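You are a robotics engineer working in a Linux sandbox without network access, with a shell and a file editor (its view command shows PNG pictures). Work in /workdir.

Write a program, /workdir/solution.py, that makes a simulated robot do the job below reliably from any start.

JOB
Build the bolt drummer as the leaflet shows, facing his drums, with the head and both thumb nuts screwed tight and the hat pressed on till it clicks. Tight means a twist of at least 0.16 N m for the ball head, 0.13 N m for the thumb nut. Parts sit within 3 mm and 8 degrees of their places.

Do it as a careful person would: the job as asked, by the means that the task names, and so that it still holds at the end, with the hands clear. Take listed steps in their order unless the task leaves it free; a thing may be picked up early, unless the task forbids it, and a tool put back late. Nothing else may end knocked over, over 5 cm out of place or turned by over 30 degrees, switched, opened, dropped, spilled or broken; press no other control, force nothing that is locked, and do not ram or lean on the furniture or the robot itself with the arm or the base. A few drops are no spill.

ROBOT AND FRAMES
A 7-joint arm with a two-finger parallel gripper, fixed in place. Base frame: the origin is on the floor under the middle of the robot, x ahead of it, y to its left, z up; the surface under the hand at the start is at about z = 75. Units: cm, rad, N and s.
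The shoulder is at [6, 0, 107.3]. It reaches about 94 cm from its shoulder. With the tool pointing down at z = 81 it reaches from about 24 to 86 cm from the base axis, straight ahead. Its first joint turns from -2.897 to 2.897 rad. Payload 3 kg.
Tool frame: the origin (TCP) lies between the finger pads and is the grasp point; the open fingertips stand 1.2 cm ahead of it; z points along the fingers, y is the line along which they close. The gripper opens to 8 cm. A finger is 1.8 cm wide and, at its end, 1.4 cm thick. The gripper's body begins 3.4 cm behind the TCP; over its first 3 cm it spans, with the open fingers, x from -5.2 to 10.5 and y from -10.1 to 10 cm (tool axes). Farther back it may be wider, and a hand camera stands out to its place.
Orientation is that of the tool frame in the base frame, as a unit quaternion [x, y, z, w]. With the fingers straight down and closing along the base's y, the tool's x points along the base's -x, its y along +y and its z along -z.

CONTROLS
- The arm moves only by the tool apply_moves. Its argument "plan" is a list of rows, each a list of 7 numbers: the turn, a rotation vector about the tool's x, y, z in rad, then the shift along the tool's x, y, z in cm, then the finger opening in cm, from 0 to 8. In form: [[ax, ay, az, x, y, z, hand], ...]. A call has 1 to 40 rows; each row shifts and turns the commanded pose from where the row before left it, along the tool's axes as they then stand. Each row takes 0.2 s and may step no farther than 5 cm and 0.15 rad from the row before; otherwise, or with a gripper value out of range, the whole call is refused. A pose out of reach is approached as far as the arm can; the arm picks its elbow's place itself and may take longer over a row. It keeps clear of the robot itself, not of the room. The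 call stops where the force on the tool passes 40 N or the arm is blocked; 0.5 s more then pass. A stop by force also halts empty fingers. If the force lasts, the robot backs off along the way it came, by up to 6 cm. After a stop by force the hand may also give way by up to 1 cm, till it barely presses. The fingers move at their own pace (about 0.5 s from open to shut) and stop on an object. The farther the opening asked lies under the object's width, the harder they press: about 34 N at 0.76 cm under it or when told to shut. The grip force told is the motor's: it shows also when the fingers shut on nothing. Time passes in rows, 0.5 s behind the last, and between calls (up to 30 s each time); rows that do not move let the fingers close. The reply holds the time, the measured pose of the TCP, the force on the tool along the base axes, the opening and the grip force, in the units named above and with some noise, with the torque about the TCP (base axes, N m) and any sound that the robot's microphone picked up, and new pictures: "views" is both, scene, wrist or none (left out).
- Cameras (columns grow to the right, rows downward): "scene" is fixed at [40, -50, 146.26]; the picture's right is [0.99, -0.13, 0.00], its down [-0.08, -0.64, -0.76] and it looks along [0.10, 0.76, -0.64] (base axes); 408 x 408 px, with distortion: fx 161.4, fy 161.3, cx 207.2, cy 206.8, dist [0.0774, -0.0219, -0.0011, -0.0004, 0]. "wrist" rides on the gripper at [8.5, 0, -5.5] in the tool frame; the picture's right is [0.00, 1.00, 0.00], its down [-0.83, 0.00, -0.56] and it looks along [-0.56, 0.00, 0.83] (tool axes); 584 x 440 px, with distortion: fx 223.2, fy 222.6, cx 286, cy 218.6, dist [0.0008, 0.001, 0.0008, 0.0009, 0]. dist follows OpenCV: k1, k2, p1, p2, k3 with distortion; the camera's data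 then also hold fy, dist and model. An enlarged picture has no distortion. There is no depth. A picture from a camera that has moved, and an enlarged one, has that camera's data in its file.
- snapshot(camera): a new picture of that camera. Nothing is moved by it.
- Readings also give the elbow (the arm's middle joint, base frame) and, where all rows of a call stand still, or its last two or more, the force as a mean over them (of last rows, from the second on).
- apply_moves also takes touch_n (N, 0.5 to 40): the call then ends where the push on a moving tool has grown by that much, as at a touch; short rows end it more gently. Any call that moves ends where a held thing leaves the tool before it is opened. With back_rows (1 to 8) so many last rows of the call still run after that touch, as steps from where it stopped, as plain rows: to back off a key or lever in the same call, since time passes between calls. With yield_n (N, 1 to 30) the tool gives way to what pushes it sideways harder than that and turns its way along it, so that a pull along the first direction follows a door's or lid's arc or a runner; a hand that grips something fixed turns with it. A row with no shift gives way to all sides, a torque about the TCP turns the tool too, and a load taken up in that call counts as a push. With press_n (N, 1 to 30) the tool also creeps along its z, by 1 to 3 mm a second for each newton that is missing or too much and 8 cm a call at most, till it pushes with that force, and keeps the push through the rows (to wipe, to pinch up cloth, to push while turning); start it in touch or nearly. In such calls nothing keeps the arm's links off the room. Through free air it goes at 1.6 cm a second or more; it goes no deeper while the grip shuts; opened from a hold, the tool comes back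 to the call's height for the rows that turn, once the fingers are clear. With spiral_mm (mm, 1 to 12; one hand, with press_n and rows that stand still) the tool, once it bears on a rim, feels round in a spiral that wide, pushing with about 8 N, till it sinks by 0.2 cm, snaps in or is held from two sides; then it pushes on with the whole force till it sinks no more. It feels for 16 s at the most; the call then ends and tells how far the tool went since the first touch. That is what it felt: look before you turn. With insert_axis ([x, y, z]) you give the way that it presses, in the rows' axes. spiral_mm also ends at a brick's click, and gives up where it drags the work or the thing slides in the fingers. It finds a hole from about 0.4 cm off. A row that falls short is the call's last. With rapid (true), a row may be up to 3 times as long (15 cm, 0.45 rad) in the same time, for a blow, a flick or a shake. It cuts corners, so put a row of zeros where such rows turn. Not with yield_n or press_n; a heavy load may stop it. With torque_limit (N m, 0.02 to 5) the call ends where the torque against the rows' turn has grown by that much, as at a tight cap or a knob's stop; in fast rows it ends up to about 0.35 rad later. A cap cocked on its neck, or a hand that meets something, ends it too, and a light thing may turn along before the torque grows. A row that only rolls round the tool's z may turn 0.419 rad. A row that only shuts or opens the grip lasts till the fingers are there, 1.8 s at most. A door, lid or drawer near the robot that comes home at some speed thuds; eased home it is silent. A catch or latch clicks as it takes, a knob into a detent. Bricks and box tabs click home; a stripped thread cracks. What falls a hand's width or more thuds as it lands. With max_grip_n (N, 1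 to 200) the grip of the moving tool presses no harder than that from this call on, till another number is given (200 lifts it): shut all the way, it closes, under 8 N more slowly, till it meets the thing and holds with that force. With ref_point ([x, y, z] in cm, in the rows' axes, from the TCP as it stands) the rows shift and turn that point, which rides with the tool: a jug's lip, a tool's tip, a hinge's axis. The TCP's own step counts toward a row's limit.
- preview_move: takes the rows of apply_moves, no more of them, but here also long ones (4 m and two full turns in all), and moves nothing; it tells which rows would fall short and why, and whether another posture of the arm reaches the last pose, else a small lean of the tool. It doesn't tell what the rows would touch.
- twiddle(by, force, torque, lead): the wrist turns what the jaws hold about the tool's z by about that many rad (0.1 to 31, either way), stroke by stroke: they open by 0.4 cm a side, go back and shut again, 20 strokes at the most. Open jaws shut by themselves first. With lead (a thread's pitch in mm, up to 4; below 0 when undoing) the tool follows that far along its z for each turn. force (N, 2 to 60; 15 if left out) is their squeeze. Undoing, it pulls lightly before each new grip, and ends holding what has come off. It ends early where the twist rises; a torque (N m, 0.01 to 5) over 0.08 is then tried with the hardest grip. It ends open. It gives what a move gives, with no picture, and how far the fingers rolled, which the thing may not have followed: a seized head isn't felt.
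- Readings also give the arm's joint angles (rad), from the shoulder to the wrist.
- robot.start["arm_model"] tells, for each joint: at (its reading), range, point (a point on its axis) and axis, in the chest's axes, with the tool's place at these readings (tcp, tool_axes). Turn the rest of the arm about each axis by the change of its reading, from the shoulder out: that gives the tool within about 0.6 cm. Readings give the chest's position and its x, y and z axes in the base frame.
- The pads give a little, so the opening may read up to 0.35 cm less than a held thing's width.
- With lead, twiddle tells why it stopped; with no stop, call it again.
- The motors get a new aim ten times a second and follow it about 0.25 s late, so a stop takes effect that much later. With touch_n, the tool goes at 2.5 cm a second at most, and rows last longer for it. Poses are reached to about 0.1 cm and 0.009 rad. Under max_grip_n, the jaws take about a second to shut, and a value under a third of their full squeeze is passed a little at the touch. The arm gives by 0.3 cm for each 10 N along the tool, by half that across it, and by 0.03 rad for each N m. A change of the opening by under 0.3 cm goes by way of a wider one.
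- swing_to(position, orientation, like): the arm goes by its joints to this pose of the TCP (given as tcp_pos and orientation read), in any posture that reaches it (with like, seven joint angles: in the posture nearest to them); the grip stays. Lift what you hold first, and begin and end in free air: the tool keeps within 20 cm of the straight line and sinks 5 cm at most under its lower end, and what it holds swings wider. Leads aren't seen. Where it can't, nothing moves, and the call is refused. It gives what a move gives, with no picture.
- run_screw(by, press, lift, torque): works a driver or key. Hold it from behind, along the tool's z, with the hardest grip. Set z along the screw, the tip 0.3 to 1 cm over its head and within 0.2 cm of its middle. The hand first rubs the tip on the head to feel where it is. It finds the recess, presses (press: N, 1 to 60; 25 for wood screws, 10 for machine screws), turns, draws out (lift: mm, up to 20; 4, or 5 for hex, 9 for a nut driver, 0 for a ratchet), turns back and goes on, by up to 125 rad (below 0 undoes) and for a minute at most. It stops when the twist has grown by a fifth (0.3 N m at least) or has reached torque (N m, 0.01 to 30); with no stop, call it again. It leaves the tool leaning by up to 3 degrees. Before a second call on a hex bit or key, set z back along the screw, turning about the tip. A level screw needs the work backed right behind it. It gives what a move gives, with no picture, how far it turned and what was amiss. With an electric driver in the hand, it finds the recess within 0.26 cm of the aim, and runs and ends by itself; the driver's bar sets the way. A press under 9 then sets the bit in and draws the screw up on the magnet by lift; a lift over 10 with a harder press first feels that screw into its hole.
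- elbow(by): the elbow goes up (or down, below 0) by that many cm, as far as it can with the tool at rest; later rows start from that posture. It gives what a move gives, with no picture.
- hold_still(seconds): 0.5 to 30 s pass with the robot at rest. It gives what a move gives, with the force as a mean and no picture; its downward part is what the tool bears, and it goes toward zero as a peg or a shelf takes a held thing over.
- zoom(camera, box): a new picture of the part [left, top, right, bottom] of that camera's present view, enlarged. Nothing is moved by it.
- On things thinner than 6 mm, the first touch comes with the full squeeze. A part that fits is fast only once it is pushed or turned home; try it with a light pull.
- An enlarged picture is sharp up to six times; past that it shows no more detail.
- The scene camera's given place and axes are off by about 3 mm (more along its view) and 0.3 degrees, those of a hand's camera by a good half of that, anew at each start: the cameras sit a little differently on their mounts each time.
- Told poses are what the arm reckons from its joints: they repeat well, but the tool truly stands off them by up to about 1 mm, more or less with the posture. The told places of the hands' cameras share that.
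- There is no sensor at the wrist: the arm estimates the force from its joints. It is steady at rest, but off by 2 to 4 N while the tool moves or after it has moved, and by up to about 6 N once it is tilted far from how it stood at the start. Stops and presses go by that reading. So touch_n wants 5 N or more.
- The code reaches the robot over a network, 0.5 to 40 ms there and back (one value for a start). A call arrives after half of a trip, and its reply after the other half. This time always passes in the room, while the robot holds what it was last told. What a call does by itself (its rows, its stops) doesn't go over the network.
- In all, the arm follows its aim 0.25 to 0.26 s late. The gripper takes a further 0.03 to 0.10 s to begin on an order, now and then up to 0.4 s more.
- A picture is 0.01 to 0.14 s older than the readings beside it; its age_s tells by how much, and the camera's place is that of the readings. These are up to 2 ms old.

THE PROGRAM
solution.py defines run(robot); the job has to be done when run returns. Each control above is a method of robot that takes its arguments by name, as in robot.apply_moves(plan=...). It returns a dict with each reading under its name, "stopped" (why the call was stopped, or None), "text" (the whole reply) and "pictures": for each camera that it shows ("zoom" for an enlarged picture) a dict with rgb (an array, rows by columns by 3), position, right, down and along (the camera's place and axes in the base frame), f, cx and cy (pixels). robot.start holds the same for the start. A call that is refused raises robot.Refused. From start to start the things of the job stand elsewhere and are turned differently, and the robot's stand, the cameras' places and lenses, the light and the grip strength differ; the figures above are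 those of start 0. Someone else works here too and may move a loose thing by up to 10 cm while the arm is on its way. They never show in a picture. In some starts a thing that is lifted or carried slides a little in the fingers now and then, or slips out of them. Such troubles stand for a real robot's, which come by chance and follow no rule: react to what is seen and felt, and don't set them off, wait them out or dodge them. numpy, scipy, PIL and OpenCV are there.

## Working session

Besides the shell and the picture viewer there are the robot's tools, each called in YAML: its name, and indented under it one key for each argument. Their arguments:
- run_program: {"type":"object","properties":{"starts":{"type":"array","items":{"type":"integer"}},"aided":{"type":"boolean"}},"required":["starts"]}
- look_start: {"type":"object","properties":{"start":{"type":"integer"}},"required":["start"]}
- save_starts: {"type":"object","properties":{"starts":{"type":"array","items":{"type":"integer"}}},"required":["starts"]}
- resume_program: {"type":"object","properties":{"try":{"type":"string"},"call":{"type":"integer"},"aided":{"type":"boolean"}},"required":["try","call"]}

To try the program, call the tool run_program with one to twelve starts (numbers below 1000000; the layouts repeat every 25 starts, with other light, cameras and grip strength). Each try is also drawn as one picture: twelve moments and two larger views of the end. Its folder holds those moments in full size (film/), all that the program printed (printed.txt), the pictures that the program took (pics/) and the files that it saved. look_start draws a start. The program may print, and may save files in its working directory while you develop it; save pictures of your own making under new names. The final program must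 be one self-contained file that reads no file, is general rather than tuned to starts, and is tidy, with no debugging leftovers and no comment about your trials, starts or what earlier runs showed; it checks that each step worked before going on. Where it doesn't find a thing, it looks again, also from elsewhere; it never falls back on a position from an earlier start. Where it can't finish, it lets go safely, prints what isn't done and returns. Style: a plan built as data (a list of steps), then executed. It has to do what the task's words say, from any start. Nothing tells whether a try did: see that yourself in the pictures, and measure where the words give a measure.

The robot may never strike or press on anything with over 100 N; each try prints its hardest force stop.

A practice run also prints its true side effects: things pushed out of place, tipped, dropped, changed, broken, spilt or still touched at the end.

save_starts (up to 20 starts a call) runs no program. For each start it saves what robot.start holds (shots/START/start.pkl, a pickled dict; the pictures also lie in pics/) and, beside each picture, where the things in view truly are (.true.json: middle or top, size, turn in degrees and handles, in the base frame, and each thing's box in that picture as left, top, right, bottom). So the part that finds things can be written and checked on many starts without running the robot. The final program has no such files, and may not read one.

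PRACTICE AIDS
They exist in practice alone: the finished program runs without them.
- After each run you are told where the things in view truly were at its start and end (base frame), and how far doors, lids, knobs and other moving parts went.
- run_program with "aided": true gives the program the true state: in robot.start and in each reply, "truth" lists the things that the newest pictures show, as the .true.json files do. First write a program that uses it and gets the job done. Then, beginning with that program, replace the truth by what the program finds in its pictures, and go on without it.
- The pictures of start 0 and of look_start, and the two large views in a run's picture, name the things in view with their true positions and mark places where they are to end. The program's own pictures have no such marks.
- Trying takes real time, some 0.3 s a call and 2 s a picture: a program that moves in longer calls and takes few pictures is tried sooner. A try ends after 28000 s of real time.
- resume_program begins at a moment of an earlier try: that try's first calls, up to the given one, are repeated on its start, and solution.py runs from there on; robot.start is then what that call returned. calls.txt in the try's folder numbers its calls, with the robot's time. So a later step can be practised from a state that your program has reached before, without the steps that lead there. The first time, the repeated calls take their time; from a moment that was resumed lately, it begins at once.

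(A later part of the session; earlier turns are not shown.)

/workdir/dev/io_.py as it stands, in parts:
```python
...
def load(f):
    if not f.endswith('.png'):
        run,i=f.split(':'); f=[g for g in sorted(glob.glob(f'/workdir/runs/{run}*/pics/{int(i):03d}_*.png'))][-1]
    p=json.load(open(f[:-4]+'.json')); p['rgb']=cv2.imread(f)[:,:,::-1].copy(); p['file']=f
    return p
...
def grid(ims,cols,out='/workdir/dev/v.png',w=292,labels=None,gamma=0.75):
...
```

View /workdir/dev/v.png

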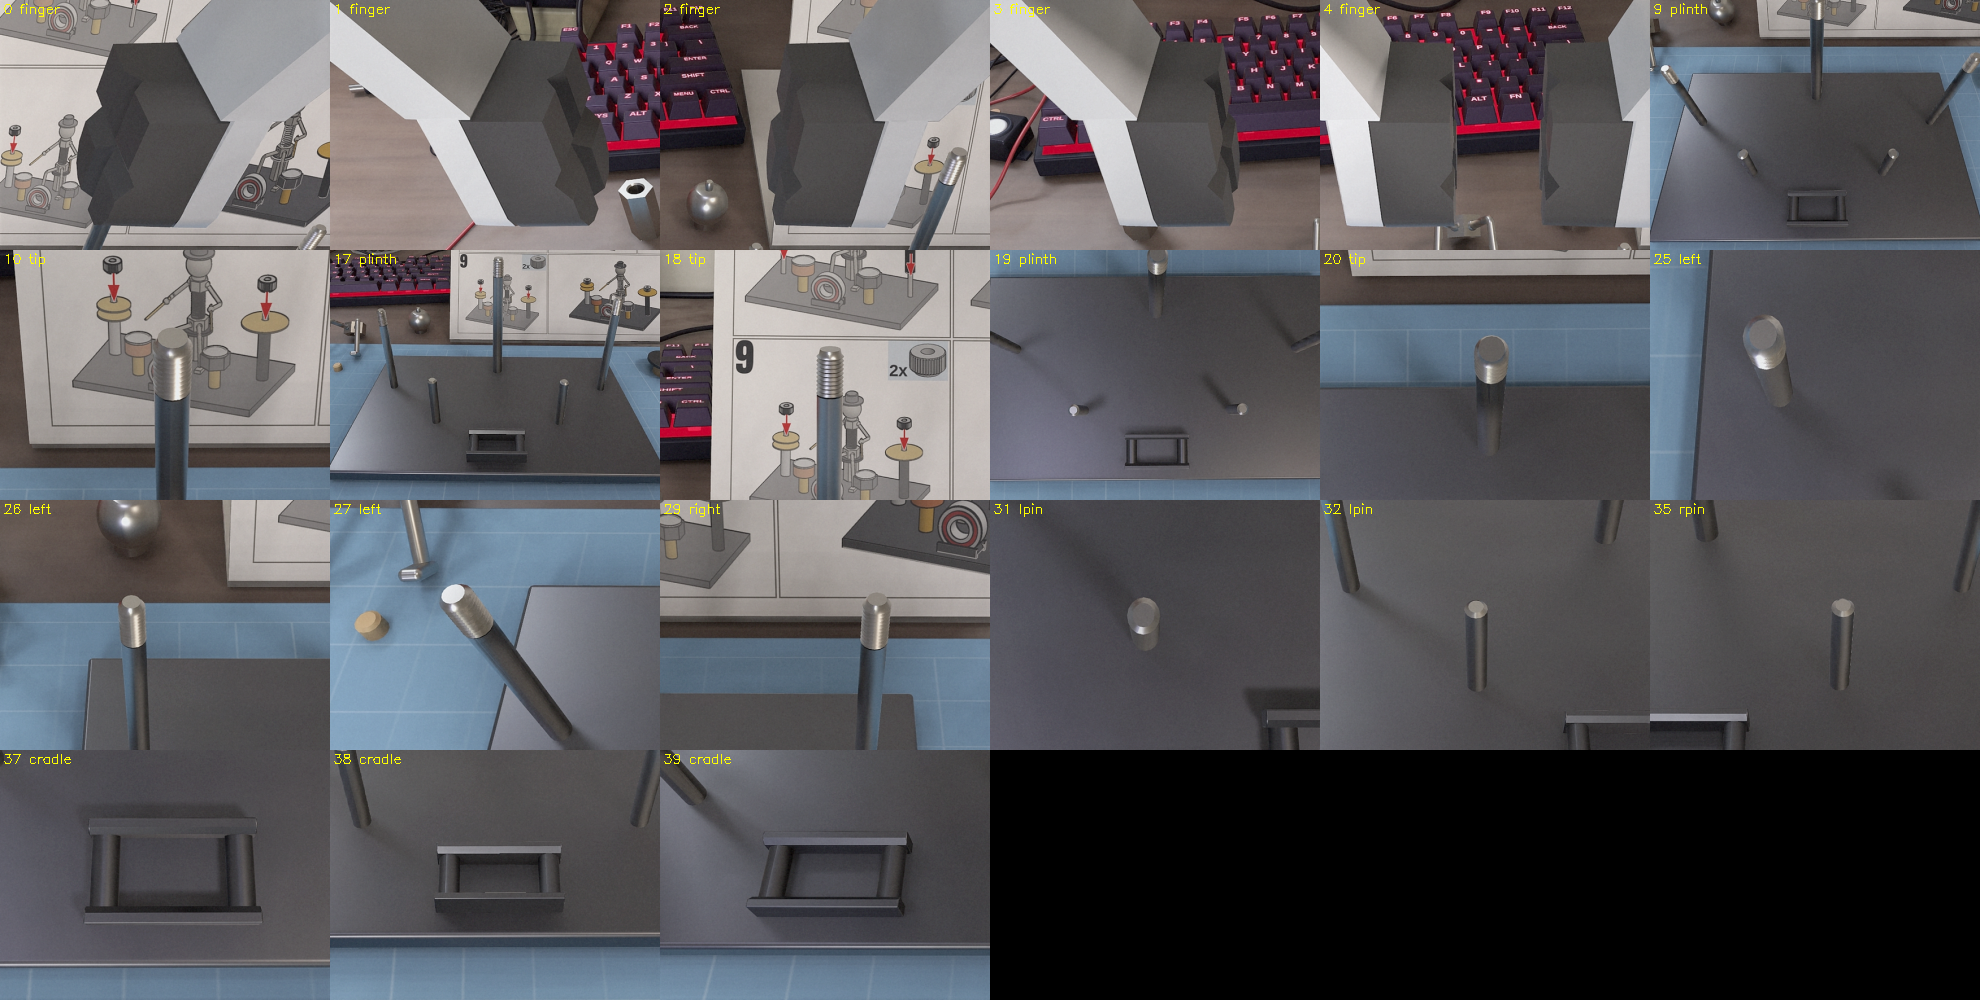

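```bash
cd /workdir && ls -la . src dev && cat src/a_head.py src/b_shapes.py
```

```text
.:
total 44
drwxr-xr-x  8 agent agent 4096 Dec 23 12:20 .
drwxr-xr-x 22 root  root  4096 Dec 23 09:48 ..
drwxr-xr-x  2 agent agent 4096 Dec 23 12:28 dev
drwxr-xr-x  2 agent agent 4096 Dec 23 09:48 pics
drwxr-xr-x 36 agent agent 4096 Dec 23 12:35 runs
drwxr-xr-x 27 agent agent 4096 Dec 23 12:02 shots
-rw-r--r--  1 agent agent 6057 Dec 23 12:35 solution.py
drwxr-xr-x  2 agent agent 4096 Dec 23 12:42 src
drwxr-xr-x  3 agent agent 4096 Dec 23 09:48 start0

dev:
total 9244
drwxr-xr-x 2 agent agent    4096 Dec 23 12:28 .
drwxr-xr-x 8 agent agent    4096 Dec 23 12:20 ..
-rw-r--r-- 1 agent agent    3092 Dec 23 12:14 base.py
-rw-r--r-- 1 agent agent    1013 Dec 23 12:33 io_.py
-rw-r--r-- 1 agent agent 2339774 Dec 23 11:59 m0.png
-rw-r--r-- 1 agent agent 2235834 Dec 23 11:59 m1.png
-rw-r--r-- 1 agent agent    1090 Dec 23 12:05 mont.py
-rw-r--r-- 1 agent agent     392 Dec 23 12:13 mz.py
-rw-r--r-- 1 agent agent    1517 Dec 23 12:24 rob.py
-rw-r--r-- 1 agent agent    1486 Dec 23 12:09 stats.py
-rw-r--r-- 1 agent agent    5744 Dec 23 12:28 survey_prog.py
-rw-r--r-- 1 agent agent 2376013 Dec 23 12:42 v.png
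-rw-r--r-- 1 agent agent 2463949 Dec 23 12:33 v2.png

src:
total 20
drwxr-xr-x 2 agent agent 4096 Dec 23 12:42 .
drwxr-xr-x 8 agent agent 4096 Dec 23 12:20 ..
-rw-r--r-- 1 agent agent 2068 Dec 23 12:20 a_head.py
-rw-r--r-- 1 agent agent 7258 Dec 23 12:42 b_shapes.py
"""Builds the bolt drummer. Lengths are in cm, angles in rad, poses are 4 x 4 matrices."""
from dataclasses import dataclass, field
from functools import cached_property

import cv2
import numpy as np
from scipy.spatial import ConvexHull
from scipy.spatial.transform import Rotation

X, Y, Z = np.eye(3)
deg = np.radians


# ---------------------------------------------------------------- poses

def shift(x=0.0, y=0.0, z=0.0):
    pose = np.eye(4)
    pose[:3, 3] = x, y, z
    return pose


def turn(vector):
    """The pose that turns by a rotation vector."""
    pose = np.eye(4)
    pose[:3, :3] = cv2.Rodrigues(np.asarray(vector, float))[0]
    return pose


def frame(x, y, z, origin):
    pose = np.eye(4)
    pose[:3] = np.stack([x, y, z, origin], 1)
    return pose


def inverse(pose):
    return frame(*pose[:3, :3], -pose[:3, 3] @ pose[:3, :3])


def carry(pose, points):
    return np.asarray(points, float) @ pose[:3, :3].T + pose[:3, 3]


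def placed(pose, origin):
    """The same orientation at another place."""
    return frame(*pose[:3, :3].T, origin)


def turn_between(a, b):
    """The rotation vector from pose a to pose b, in a's axes."""
    return Rotation.from_matrix(a[:3, :3].T @ b[:3, :3]).as_rotvec()


def length(v):
    return np.sqrt(np.sum(np.square(v), axis=-1))


def unit(v):
    return v / np.maximum(length(v), 1e-9)[..., None]


def angle(a, b):
    return float(np.arccos(np.clip(unit(a) @ unit(b), -1, 1)))


def wrap(a):
    return (a + np.pi) % (2 * np.pi) - np.pi


def aligning(a, b):
    """The shortest turn that takes direction a to direction b."""
    axis = np.cross(a, b)
    if length(axis) < 1e-6:
        axis = np.cross(a, X if abs(a[0]) < 0.9 else Y)
    return turn(unit(axis) * angle(a, b))


def downward(heading, origin, lean=0.0):
    """The tool pointing down, its camera looking toward heading; lean lifts the fingers that way."""
    return shift(*origin) @ turn(Z * heading) @ turn(Y * (np.pi - lean))


def corners(x, y, z):
    return np.array([(a, b, c) for a in x for b in y for c in z], float)


# ---------------------------------------------------------------- solids
# Each solid tells the signed distance of points, its outline as seen from an eye
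# (points and tangents), and points that cover its skin.

def stroke(a, b, step):
    count = max(1, round(float(length(b - a)) / step))
    points = a + (np.arange(count)[:, None] + 0.5) / count * (b - a)
    return points, np.tile(unit(b - a), (count, 1))


def ring(centre, axis, radius, step):
    count = max(8, round(2 * np.pi * radius / step))
    u, v = aligning(Z, axis)[:3, :2].T
    a = np.arange(count)[:, None] * 2 * np.pi / count
    return centre + radius * (np.cos(a) * u + np.sin(a) * v), np.cos(a) * v - np.sin(a) * u


def joined(curves):
    return tuple(np.concatenate(c) for c in zip(*curves))


class Lathe:
    """A turned body; its profile of (r, z) runs outward, up and inward again."""

    def __init__(self, *profile, at=np.eye(4)):
        self.a = np.array(profile, float)
        self.b = np.roll(self.a, -1, 0)
        wall = (self.a[:, 0] > 0) | (self.b[:, 0] > 0)
        self.a, self.b, self.at, self.back = self.a[wall], self.b[wall], at, inverse(at)

    def distance(self, points):
        p = carry(self.back, points)
        r, z = np.hypot(p[..., 0], p[..., 1]), p[..., 2]
        nearest, inside = np.inf, False
        for (r0, z0), (dr, dz) in zip(self.a, self.b - self.a):
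            u, v = r - r0, z - z0
            t = np.clip((u * dr + v * dz) / (dr * dr + dz * dz), 0, 1)
            nearest = np.minimum(nearest, (u - t * dr) ** 2 + (v - t * dz) ** 2)
            if dz:
                inside = inside ^ (((v >= 0) != (v >= dz)) & (u < v * dr / dz))
        return np.where(inside, -1, 1) * np.sqrt(nearest)

    def outline(self, eye, step):
        x, y, height = carry(self.back, eye)
        curves = [ring(Z * z, Z, r, step) for r, z in self.a if r > 0]
        for (r0, z0), (r1, z1) in zip(self.a, self.b):
            if z1 - z0 > step / 2:
                cosine = (r0 + (r1 - r0) / (z1 - z0) * (height - z0)) / max(np.hypot(x, y), 1e-6)
                for side in (-1, 1) if abs(cosine) < 1 else ():
                    a = np.arctan2(y, x) + side * np.arccos(cosine)
                    out = np.array([np.cos(a), np.sin(a), 0])
                    curves.append(stroke(r0 * out + z0 * Z, r1 * out + z1 * Z, step))
        points, tangents = joined(curves)
        return carry(self.at, points), tangents @ self.at[:3, :3].T

    def skin(self, step):
        rings = [p for a, b in zip(self.a, self.b) for p in np.linspace(a, b, 1 + int(length(b - a) / step), False)]
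        return carry(self.at, np.concatenate([ring(Z * z, Z, r, step)[0] for r, z in rings]))


class Block:
    """The convex hull of some corners."""

    def __init__(self, points):
        hull = ConvexHull(points)
        self.planes = hull.equations[np.unique(hull.equations.round(6) + 0.0, axis=0, return_index=True)[1]]
        self.faces = hull.points[hull.simplices]
        self.edges = [hull.points[np.delete(hull.simplices[i], k)]
                      for i, others in enumerate(hull.neighbors) for k, j in enumerate(others)
                      if i < j and hull.equations[i, :3] @ hull.equations[j, :3] < 0.99]

    def distance(self, points):
        return (points @ self.planes[:, :3].T + self.planes[:, 3]).max(-1)

    def outline(self, eye, step):
        return joined([stroke(a, b, step) for a, b in self.edges])

    def skin(self, step):
        lines = [np.linspace(a, b, 2 + int(length(b - a) / step)) for a, b in self.edges]
        return np.concatenate(lines + [self.faces.mean(1)])


class Rod:
    """A rod with round ends; a ball where both ends are one."""

    def __init__(self, a, b, radius):
        self.a, self.b, self.radius = np.array(a, float), np.array(b, float), radius

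    def distance(self, points):
        d, p = self.b - self.a, points - self.a
        t = np.clip(p @ d / max(d @ d, 1e-9), 0, 1)
        return length(p - t[..., None] * d) - self.radius

    def outline(self, eye, step):
        curves, ball = [], length(self.b - self.a) < 1e-6
        for end in (self.a,) if ball else (self.a, self.b):
            sine = self.radius / length(eye - end)
            sight = unit(eye - end)
            curves.append(ring(end + sight * self.radius * sine, sight, self.radius * np.sqrt(1 - sine ** 2), step))
        for side in () if ball else (-1, 1):
            out = side * self.radius * unit(np.cross(self.b - self.a, eye - self.a))
            curves.append(stroke(self.a + out, self.b + out, step))
        return joined(curves)

    def skin(self, step):
        bands = np.linspace(-1.4, 1.4, 3 + int(3 * self.radius / step))
        ball = np.concatenate([ring(Z * self.radius * np.sin(a), Z, self.radius * np.cos(a), step)[0] for a in bands])
        spine = np.linspace(self.a, self.b, 1 + int(np.ceil(length(self.b - self.a) / step)))
        points = (spine[:, None] + ball).reshape(-1, 3)
        return points[self.distance(points) > -0.02]


class Shape:
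    """A union of solids, less a bore."""
    SIGHT_STEPS = np.concatenate([np.arange(0.04, 0.3, 0.05), np.arange(0.3, 2, 0.13), np.arange(2, 8, 0.22)])

    def __init__(self, *solids, bore=None):
        self.solids, self.bore = solids, bore

    def distance(self, points):
        d = np.min([s.distance(points) for s in self.solids], 0)
        return np.maximum(d, -self.bore.distance(points)) if self.bore else d

    @cached_property
    def skin(self):
        return np.concatenate([s.skin(0.25) for s in self.solids])

    @cached_property
    def centre(self):
        return (self.skin.min(0) + self.skin.max(0)) / 2

    @cached_property
    def radius(self):
        return float(length(self.skin - self.centre).max())

    def hides(self, points, eye, steps):
        """Which of the points lie behind this shape for that eye."""
        rays = points[:, None] + steps[:, None] * unit(eye - points)[:, None]
        return (self.distance(rays) < -0.006).any(1)

    def outline(self, eye, step):
        points, tangents = joined([s.outline(eye, step) for s in self.solids + ((self.bore,) if self.bore else ())])
        keep = (np.abs(self.distance(points)) < 0.004) & (length(np.cross(tangents, unit(eye - points))) > 0.2)
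        points, tangents = points[keep], tangents[keep]
        keep = ~self.hides(points, eye, self.SIGHT_STEPS[self.SIGHT_STEPS < 2 * self.radius])
        return points[keep], tangents[keep]


def box(x, y, z):
    return Block(corners(x, y, z))


def tube(inner, outer, height, bevel):
    return Lathe((inner, 0), (outer - bevel, 0), (outer, bevel), (outer, height - bevel),
                 (outer - bevel, height), (inner, height))


def hexagon(flats, height, phase=0.0):
    a = phase + np.arange(6) * np.pi / 3
    rim = flats / np.sqrt(3) * np.stack([np.cos(a), np.sin(a)], 1)
    return Block([(x, y, z) for x, y in rim for z in (0, height)])


def nut_bore(radius, height, bevel):
    wide = radius + bevel
    return Lathe((0, -0.1), (wide, -0.1), (wide, 0), (radius, bevel), (radius, height - bevel),
                 (wide, height), (wide, height + 0.1), (0, height + 0.1))


def both_sides(make):
    return [solid for side in (-1, 1) for solid in make(np.array([side, 1, 1]))]
```

```bash
cd /workdir && cat dev/rob.py dev/io_.py dev/survey_prog.py && cat solution.py | head -150
```

```text
class Rob:
    def __init__(s, robot):
        s.r = robot; s.last = robot.start; s.hand = 8.0
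        p = robot.start['pictures']['wrist']; s.lens = p
        s.mount = inverse(s.pose) @ frame(p['right'], p['down'], p['along'], p['position'])
    @property
    def pose(s):
        return frame(*Rotation.from_quat(s.last['orientation']).as_matrix().T, s.last['tcp_pos'])
    def go(s, T, step=4.8, rstep=0.145, hand=None, rest=0, **k):
        if hand is not None: s.hand = hand
        A = s.pose; rv = turn_between(A, T); d = T[:3,3]-A[:3,3]
        n = int(max(1, np.ceil(length(d)/step), np.ceil(length(rv)/rstep))); rows=[]
        for i in range(n):
            rows.append([*map(float, rv/n), *map(float, (A@turn(rv*i/n))[:3,:3].T@d/n), s.hand])
        rows += [[0.]*6+[s.hand]]*rest
        for i in range(0, len(rows), 40):
            s.last = s.r.apply_moves(plan=rows[i:i+40], **k)
            if s.last['stopped']: print('stopped', s.last['stopped']); break
        s.err = (s.pose[:3,3]-T[:3,3]).round(2), turn_between(T, s.pose).round(3)
        return s.last
    def zoom(s, pts, margin=1.0):
        q = carry(inverse(s.pose@s.mount), pts); L = s.lens
        uv = q[:,:2]/q[:,2:]*L['f']+[L['cx'],L['cy']]
        lo, hi = uv.min(0), uv.max(0); c=(lo+hi)/2
        half = np.clip(np.max((hi-lo)/2*margin/[292,220]),1/6,1)*np.array([292,220]); c=np.clip(c,half,[584,440]-half)
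        r = s.r.zoom(camera='wrist', box=[*map(float,c-half), *map(float,c+half)])
        return r['pictures']['zoom']
import json,cv2,glob,numpy as np,sys
sys.path.insert(0,'/workdir/dev')
def load(f):
    if not f.endswith('.png'):
        run,i=f.split(':'); f=[g for g in sorted(glob.glob(f'/workdir/runs/{run}*/pics/{int(i):03d}_*.png'))][-1]
    p=json.load(open(f[:-4]+'.json')); p['rgb']=cv2.imread(f)[:,:,::-1].copy(); p['file']=f
    return p
import pickle
def survey(s):
    f=[g for g in glob.glob(f'/workdir/runs/01[012]_start{s}/survey.pkl')][0]
    return pickle.load(open(f,'rb'))
def grid(ims,cols,out='/workdir/dev/v.png',w=292,labels=None,gamma=0.75):
    o=[]
    for i,im in enumerate(ims):
        im=cv2.resize(np.ascontiguousarray(im[:,:,::-1]),(w,int(w*ims[0].shape[0]/ims[0].shape[1])),interpolation=cv2.INTER_AREA)
        im=(255*(im/255.)**gamma).astype(np.uint8)
        if labels: cv2.putText(im,str(labels[i]),(3,13),0,0.45,(0,255,255),1)
        o.append(im)
    while len(o)%cols: o.append(np.zeros_like(o[0]))
    cv2.imwrite(out,np.vstack([np.hstack(o[i:i+cols]) for i in range(0,len(o),cols)]))
"""Builds the bolt drummer. Lengths are in cm, angles in rad, poses are 4 x 4 matrices."""
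from dataclasses import dataclass, field
from functools import cached_property

import cv2
import numpy as np
from scipy.spatial import ConvexHull
from scipy.spatial.transform import Rotation

X, Y, Z = np.eye(3)
deg = np.radians


# ---------------------------------------------------------------- poses

def shift(x=0.0, y=0.0, z=0.0):
    pose = np.eye(4)
    pose[:3, 3] = x, y, z
    return pose


def turn(vector):
    """The pose that turns by a rotation vector."""
    pose = np.eye(4)
    pose[:3, :3] = cv2.Rodrigues(np.asarray(vector, float))[0]
    return pose


def frame(x, y, z, origin):
    pose = np.eye(4)
    pose[:3] = np.stack([x, y, z, origin], 1)
    return pose


def inverse(pose):
    return frame(*pose[:3, :3], -pose[:3, 3] @ pose[:3, :3])


def carry(pose, points):
    return np.asarray(points, float) @ pose[:3, :3].T + pose[:3, 3]


def placed(pose, origin):
    """The same orientation at another place."""
    return frame(*pose[:3, :3].T, origin)


def turn_between(a, b):
    """The rotation vector from pose a to pose b, in a's axes."""
    return Rotation.from_matrix(a[:3, :3].T @ b[:3, :3]).as_rotvec()


def length(v):
    return np.sqrt(np.sum(np.square(v), axis=-1))


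def unit(v):
    return v / np.maximum(length(v), 1e-9)[..., None]


def angle(a, b):
    return float(np.arccos(np.clip(unit(a) @ unit(b), -1, 1)))


def wrap(a):
    return (a + np.pi) % (2 * np.pi) - np.pi


def aligning(a, b):
    """The shortest turn that takes direction a to direction b."""
    axis = np.cross(a, b)
    if length(axis) < 1e-6:
        axis = np.cross(a, X if abs(a[0]) < 0.9 else Y)
    return turn(unit(axis) * angle(a, b))


def downward(heading, origin, lean=0.0):
    """The tool pointing down, its camera looking toward heading; lean lifts the fingers that way."""
    return shift(*origin) @ turn(Z * heading) @ turn(Y * (np.pi - lean))


def corners(x, y, z):
    return np.array([(a, b, c) for a in x for b in y for c in z], float)

class Rob:
    def __init__(s, robot):
        s.r = robot; s.last = robot.start; s.hand = 8.0
        p = robot.start['pictures']['wrist']; s.lens = p
        s.mount = inverse(s.pose) @ frame(p['right'], p['down'], p['along'], p['position'])
    @property
    def pose(s):
        return frame(*Rotation.from_quat(s.last['orientation']).as_matrix().T, s.last['tcp_pos'])
    def go(s, T, step=4.8, rstep=0.145, hand=None, rest=0, **k):
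        if hand is not None: s.hand = hand
        A = s.pose; rv = turn_between(A, T); d = T[:3,3]-A[:3,3]
        n = int(max(1, np.ceil(length(d)/step), np.ceil(length(rv)/rstep))); rows=[]
        for i in range(n):
            rows.append([*map(float, rv/n), *map(float, (A@turn(rv*i/n))[:3,:3].T@d/n), s.hand])
        rows += [[0.]*6+[s.hand]]*rest
        for i in range(0, len(rows), 40):
            s.last = s.r.apply_moves(plan=rows[i:i+40], **k)
            if s.last['stopped']: print('stopped', s.last['stopped']); break
        s.err = (s.pose[:3,3]-T[:3,3]).round(2), turn_between(T, s.pose).round(3)
        return s.last
    def zoom(s, pts, margin=1.0):
        q = carry(inverse(s.pose@s.mount), pts); L = s.lens
        uv = q[:,:2]/q[:,2:]*L['f']+[L['cx'],L['cy']]
        lo, hi = uv.min(0), uv.max(0); c=(lo+hi)/2
        half = np.clip(np.max((hi-lo)/2*margin/[292,220]),1/6,1)*np.array([292,220]); c=np.clip(c,half,[584,440]-half)
        r = s.r.zoom(camera='wrist', box=[*map(float,c-half), *map(float,c+half)])
        return r['pictures']['zoom']
import pickle
HOME={'large cymbal':(-27,-7.5),'felt washer':(-7.5,-7),'tall sleeve':(-21.5,2.5),'wide washer':(15,10),'steel sleeve':(20.5,-3.5)}
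def run(robot):
    a=Rob(robot); things=[]
    def note(r):
        for t in r.get('truth') or []:
            if not any(t['name']==o['name'] and t['centre']==o['centre'] for o in things): things.append(t)
    note(robot.start)
    hs=[t for t in things if t['name'] in HOME]; yaw=deg(hs[0]['yaw']); B=turn(Z*yaw)
    B[:2,3]=np.mean([np.array(t['centre'][:2])-(B[:2,:2]@HOME[t['name']]) for t in hs],0)
    h=yaw+np.pi/2; out=dict(B=B,fingers=[],survey=[],log=[],close=[],wrist=[],start=robot.start['pictures']['wrist'],mount=a.mount)
    a.go(placed(a.pose,a.pose[:3,3]*[1,1,0]+Z*106))
    us=np.linspace(-47,35,5); k=0
    def near(p,r):
        p=p.copy(); d=p[:2]-[6,0]; p[:2]=[6,0]+d*min(1,r/length(d)); return p
    for vc,vs,order in ((-17,(-22,1),range(5)),(-3,(-1,22),range(4,-1,-1))):
        for i in order:
            r=a.go(downward(h,near(carry(B,[us[i],vc+8.5,101.5]),74)),views='wrist' if i==2 else 'none',rest=1); note(r); out['log'].append((a.err,r['joint angles']))
            if i==2: out['wrist'].append(r['pictures']['wrist'])
            if i==2 and vc<-10:
                for y in (-4.5,4.5): out['fingers'].append((a.zoom(carry(a.pose,[[0.3,y,-0.2]])),a.last['grip_width'],a.pose))
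            for j in (i-1,i):
                if 0<=j<4: out['survey'].append((j,vc,a.zoom(carry(B,corners((us[j]-1,us[j+1]+1),vs,(76,))),0.93)))
    for t in list(things):
        if t['name'] in ('leg nut','arm nut') or (t['name'] in ('ball head','long nut','brass sleeve','copper drum','six-sided drum','coil spring','thumb nut','steel hat') and t['tilt']>5):
            s={'leg nut':3.3,'arm nut':4.3}.get(t['name'],2.2); P=np.array(t['centre'])
            for du,dv in ((-6,5),(6,-3)):
                p=near(P*[1,1,0]+B[:3,:3]@[du,dv,92],77); q=carry(inverse(B),p); q[1]=min(q[1],12)
                r=a.go(downward(h,carry(B,q)),rest=1)
                out['close'].append((t,a.zoom(P+corners((-s,s),(-s,s),(0,)),0.85)))
    out['things']=things
    pickle.dump(out,open('survey.pkl','wb'))
"""Builds the bolt drummer. Lengths are in cm, angles in rad, poses are 4 x 4 matrices."""
from dataclasses import dataclass, field
from functools import cached_property

import cv2
import numpy as np
from scipy.spatial import ConvexHull
from scipy.spatial.transform import Rotation

X, Y, Z = np.eye(3)
deg = np.radians


# ---------------------------------------------------------------- poses

def shift(x=0.0, y=0.0, z=0.0):
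    pose = np.eye(4)
    pose[:3, 3] = x, y, z
    return pose


def turn(vector):
    """The pose that turns by a rotation vector."""
    pose = np.eye(4)
    pose[:3, :3] = cv2.Rodrigues(np.asarray(vector, float))[0]
    return pose


def frame(x, y, z, origin):
    pose = np.eye(4)
    pose[:3] = np.stack([x, y, z, origin], 1)
    return pose


def inverse(pose):
    return frame(*pose[:3, :3], -pose[:3, 3] @ pose[:3, :3])


def carry(pose, points):
    return np.asarray(points, float) @ pose[:3, :3].T + pose[:3, 3]


def placed(pose, origin):
    """The same orientation at another place."""
    return frame(*pose[:3, :3].T, origin)


def turn_between(a, b):
    """The rotation vector from pose a to pose b, in a's axes."""
    return Rotation.from_matrix(a[:3, :3].T @ b[:3, :3]).as_rotvec()


def length(v):
    return np.sqrt(np.sum(np.square(v), axis=-1))


def unit(v):
    return v / np.maximum(length(v), 1e-9)[..., None]


def angle(a, b):
    return float(np.arccos(np.clip(unit(a) @ unit(b), -1, 1)))


def wrap(a):
    return (a + np.pi) % (2 * np.pi) - np.pi


def aligning(a, b):
    """The shortest turn that takes direction a to direction b."""
    axis = np.cross(a, b)
    if length(axis) < 1e-6:
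        axis = np.cross(a, X if abs(a[0]) < 0.9 else Y)
    return turn(unit(axis) * angle(a, b))


def downward(heading, origin, lean=0.0):
    """The tool pointing down, its camera looking toward heading; lean lifts the fingers that way."""
    return shift(*origin) @ turn(Z * heading) @ turn(Y * (np.pi - lean))


def corners(x, y, z):
    return np.array([(a, b, c) for a in x for b in y for c in z], float)

class Rob:
    def __init__(s, robot):
        s.r = robot; s.last = robot.start; s.hand = 8.0
        p = robot.start['pictures']['wrist']; s.lens = p
        s.mount = inverse(s.pose) @ frame(p['right'], p['down'], p['along'], p['position'])
    @property
    def pose(s):
        return frame(*Rotation.from_quat(s.last['orientation']).as_matrix().T, s.last['tcp_pos'])
    def go(s, T, step=4.8, rstep=0.145, hand=None, rest=0, **k):
        if hand is not None: s.hand = hand
        A = s.pose; rv = turn_between(A, T); d = T[:3,3]-A[:3,3]
        n = int(max(1, np.ceil(length(d)/step), np.ceil(length(rv)/rstep))); rows=[]
        for i in range(n):
            rows.append([*map(float, rv/n), *map(float, (A@turn(rv*i/n))[:3,:3].T@d/n), s.hand])
        rows += [[0.]*6+[s.hand]]*rest
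        for i in range(0, len(rows), 40):
            s.last = s.r.apply_moves(plan=rows[i:i+40], **k)
            if s.last['stopped']: print('stopped', s.last['stopped']); break
        s.err = (s.pose[:3,3]-T[:3,3]).round(2), turn_between(T, s.pose).round(3)
        return s.last
    def zoom(s, pts, margin=1.0):
        q = carry(inverse(s.pose@s.mount), pts); L = s.lens
        uv = q[:,:2]/q[:,2:]*L['f']+[L['cx'],L['cy']]
        lo, hi = uv.min(0), uv.max(0); c=(lo+hi)/2
        half = np.clip(np.max((hi-lo)/2*margin/[292,220]),1/6,1)*np.array([292,220]); c=np.clip(c,half,[584,440]-half)
        r = s.r.zoom(camera='wrist', box=[*map(float,c-half), *map(float,c+half)])
        return r['pictures']['zoom']
import pickle
def run(robot):
    a=Rob(robot); B=shift(49.14,25.1,0)@turn(Z*deg(-45)); h=deg(45)
    out=dict(B=B,mount=a.mount,pics=[])
    def keep(name,pts,m=1.0):
        out['pics'].append((name,a.zoom(pts,m),a.pose,a.last['grip_width'],a.last['joint angles']))
    a.go(downward(h,carry(B,[-14,-10,100])),rest=1)
    for w in (8,4,1.2):
        a.go(a.pose,hand=w,rest=3)
        for y in ((-w/2-.5,w/2+.5) if w>2 else (0,)): keep('finger',carry(a.pose,[[0.3,y,-0.2]]))
    a.go(downward(h,carry(B,[0,8,96])),hand=8)
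    plinth=carry(B,corners((-9.5,9.5),(-1,11),(76,))); 
    for k in (-100,-50,0,50,100,150):
        for z in (91,):
            a.go(downward(h+deg(k),carry(B,[0,6,z])),rest=1)
            keep('plinth',np.vstack([plinth,carry(B,[[0,8.5,86.6]])]))
            keep('tip',carry(B,[[0,8.5,86]]))
    a.go(downward(h,carry(B,[0,5,96])))
    for T in (downward(h,carry(B,[0,-2,92]),0.5),downward(h,carry(B,[0,8,94]),-0.5),downward(h,carry(B,[3,3,95]))@turn(X*.45),downward(h,carry(B,[-3,3,95]))@turn(-X*.45)):
        a.go(T,rest=1); keep('plinth',np.vstack([plinth,carry(B,[[0,8.5,86.6]])])); keep('tip',carry(B,[[0,8.5,86]]))
    for name,P in (('left',[-7.3,6.5,83]),('right',[7.3,6.5,84]),('lpin',[-3.8,3.3,79.3]),('rpin',[3.8,3.3,79.3]),('cradle',[0,1,77])):
        for d in ((0,7),(0,-3),(6,2)):
            a.go(downward(h,carry(B,[P[0]+d[0],P[1]+d[1],89.5])),rest=1); keep(name,carry(B,[P]))
    parts={'long nut':[41.9,57.1,76.5],'head':[55.8,44.3,76.5],'leg':[48.4,46.1,76.2],'tall':[35.7,42.1,81],'scym':[29.3,46.3,76.9],'lcym':[24.7,38.9,76.9],'six':[28.4,28.1,76.4],'felt':[38.9,25.5,76.8],'copper':[40.9,18.6,76.4],'brass':[31.1,17.9,76.2],
      'bearing':[35.6,11.4,77.0],'hat':[43.6,10.5,76.2],'thumb':[56.2,-1.1,76.1],'arm':[65.8,3.5,77.6],'steel':[61.2,8.1,78.5],'spring':[68.3,14.1,77.1],'washer':[66.8,21.6,76.9]}
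    for name,P in parts.items():
        q=carry(inverse(B),P); s={'leg':3.3,'arm':4.6,'lcym':2.6,'bearing':2.4}.get(name,1.5)
        a.go(placed(a.pose,a.pose[:3,3]*[1,1,0]+Z*91))
        a.go(downward(h,carry(B,[q[0],min(q[1]+7,13),91])))
        low=91 if abs(q[0])<22 and q[1]>-12 else 85
        for k,d in ((0,7),(0,-6),(75,-3),(-75,-3)):
            p=q+d*np.array([-np.sin(deg(k)),np.cos(deg(k)),0]); p[1]=min(p[1],13)
            a.go(downward(h+deg(k),carry(B,[p[0],p[1],89 if low>90 else 86])),rest=1); keep(name,np.array(P)+corners((-s,s),(-s,s),(0,)),0.9)
    pickle.dump(out,open('model.pkl','wb'))
```

```bash
cd /workdir && cat > /tmp/a.py <<'E'
import sys; sys.path.insert(0,'dev')
from io_ import *
m=pickle.load(open('runs/013_start1/model.pkl','rb'))
P=m['pics']
grid([p[1]['rgb'] for p in P[:25]],5,w=330,labels=[f'{i} {p[0]}' for i,p in enumerate(P[:25])])
grid([p[1]['rgb'] for p in P[25:40]],5,out='dev/v2.png',w=330,labels=[f'{i+25} {p[0]}' for i,p in enumerate(P[25:40])])
print({k:(v if k!='rgb' else v.shape) for k,v in P[5][1].items()})
E
python3 /tmp/a.py
```

```text
{'position': array([48.46, 36.34, 96.48]), 'right': array([0.8232, 0.5678, 0.0009]), 'down': array([ 0.4692, -0.6811,  0.5621]), 'along': array([ 0.3198, -0.4623, -0.827 ]), 'f': 456.7, 'cx': 348.1, 'cy': 370.4, 'age_s': 0.065, 'rgb': (443, 584, 3)}
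```

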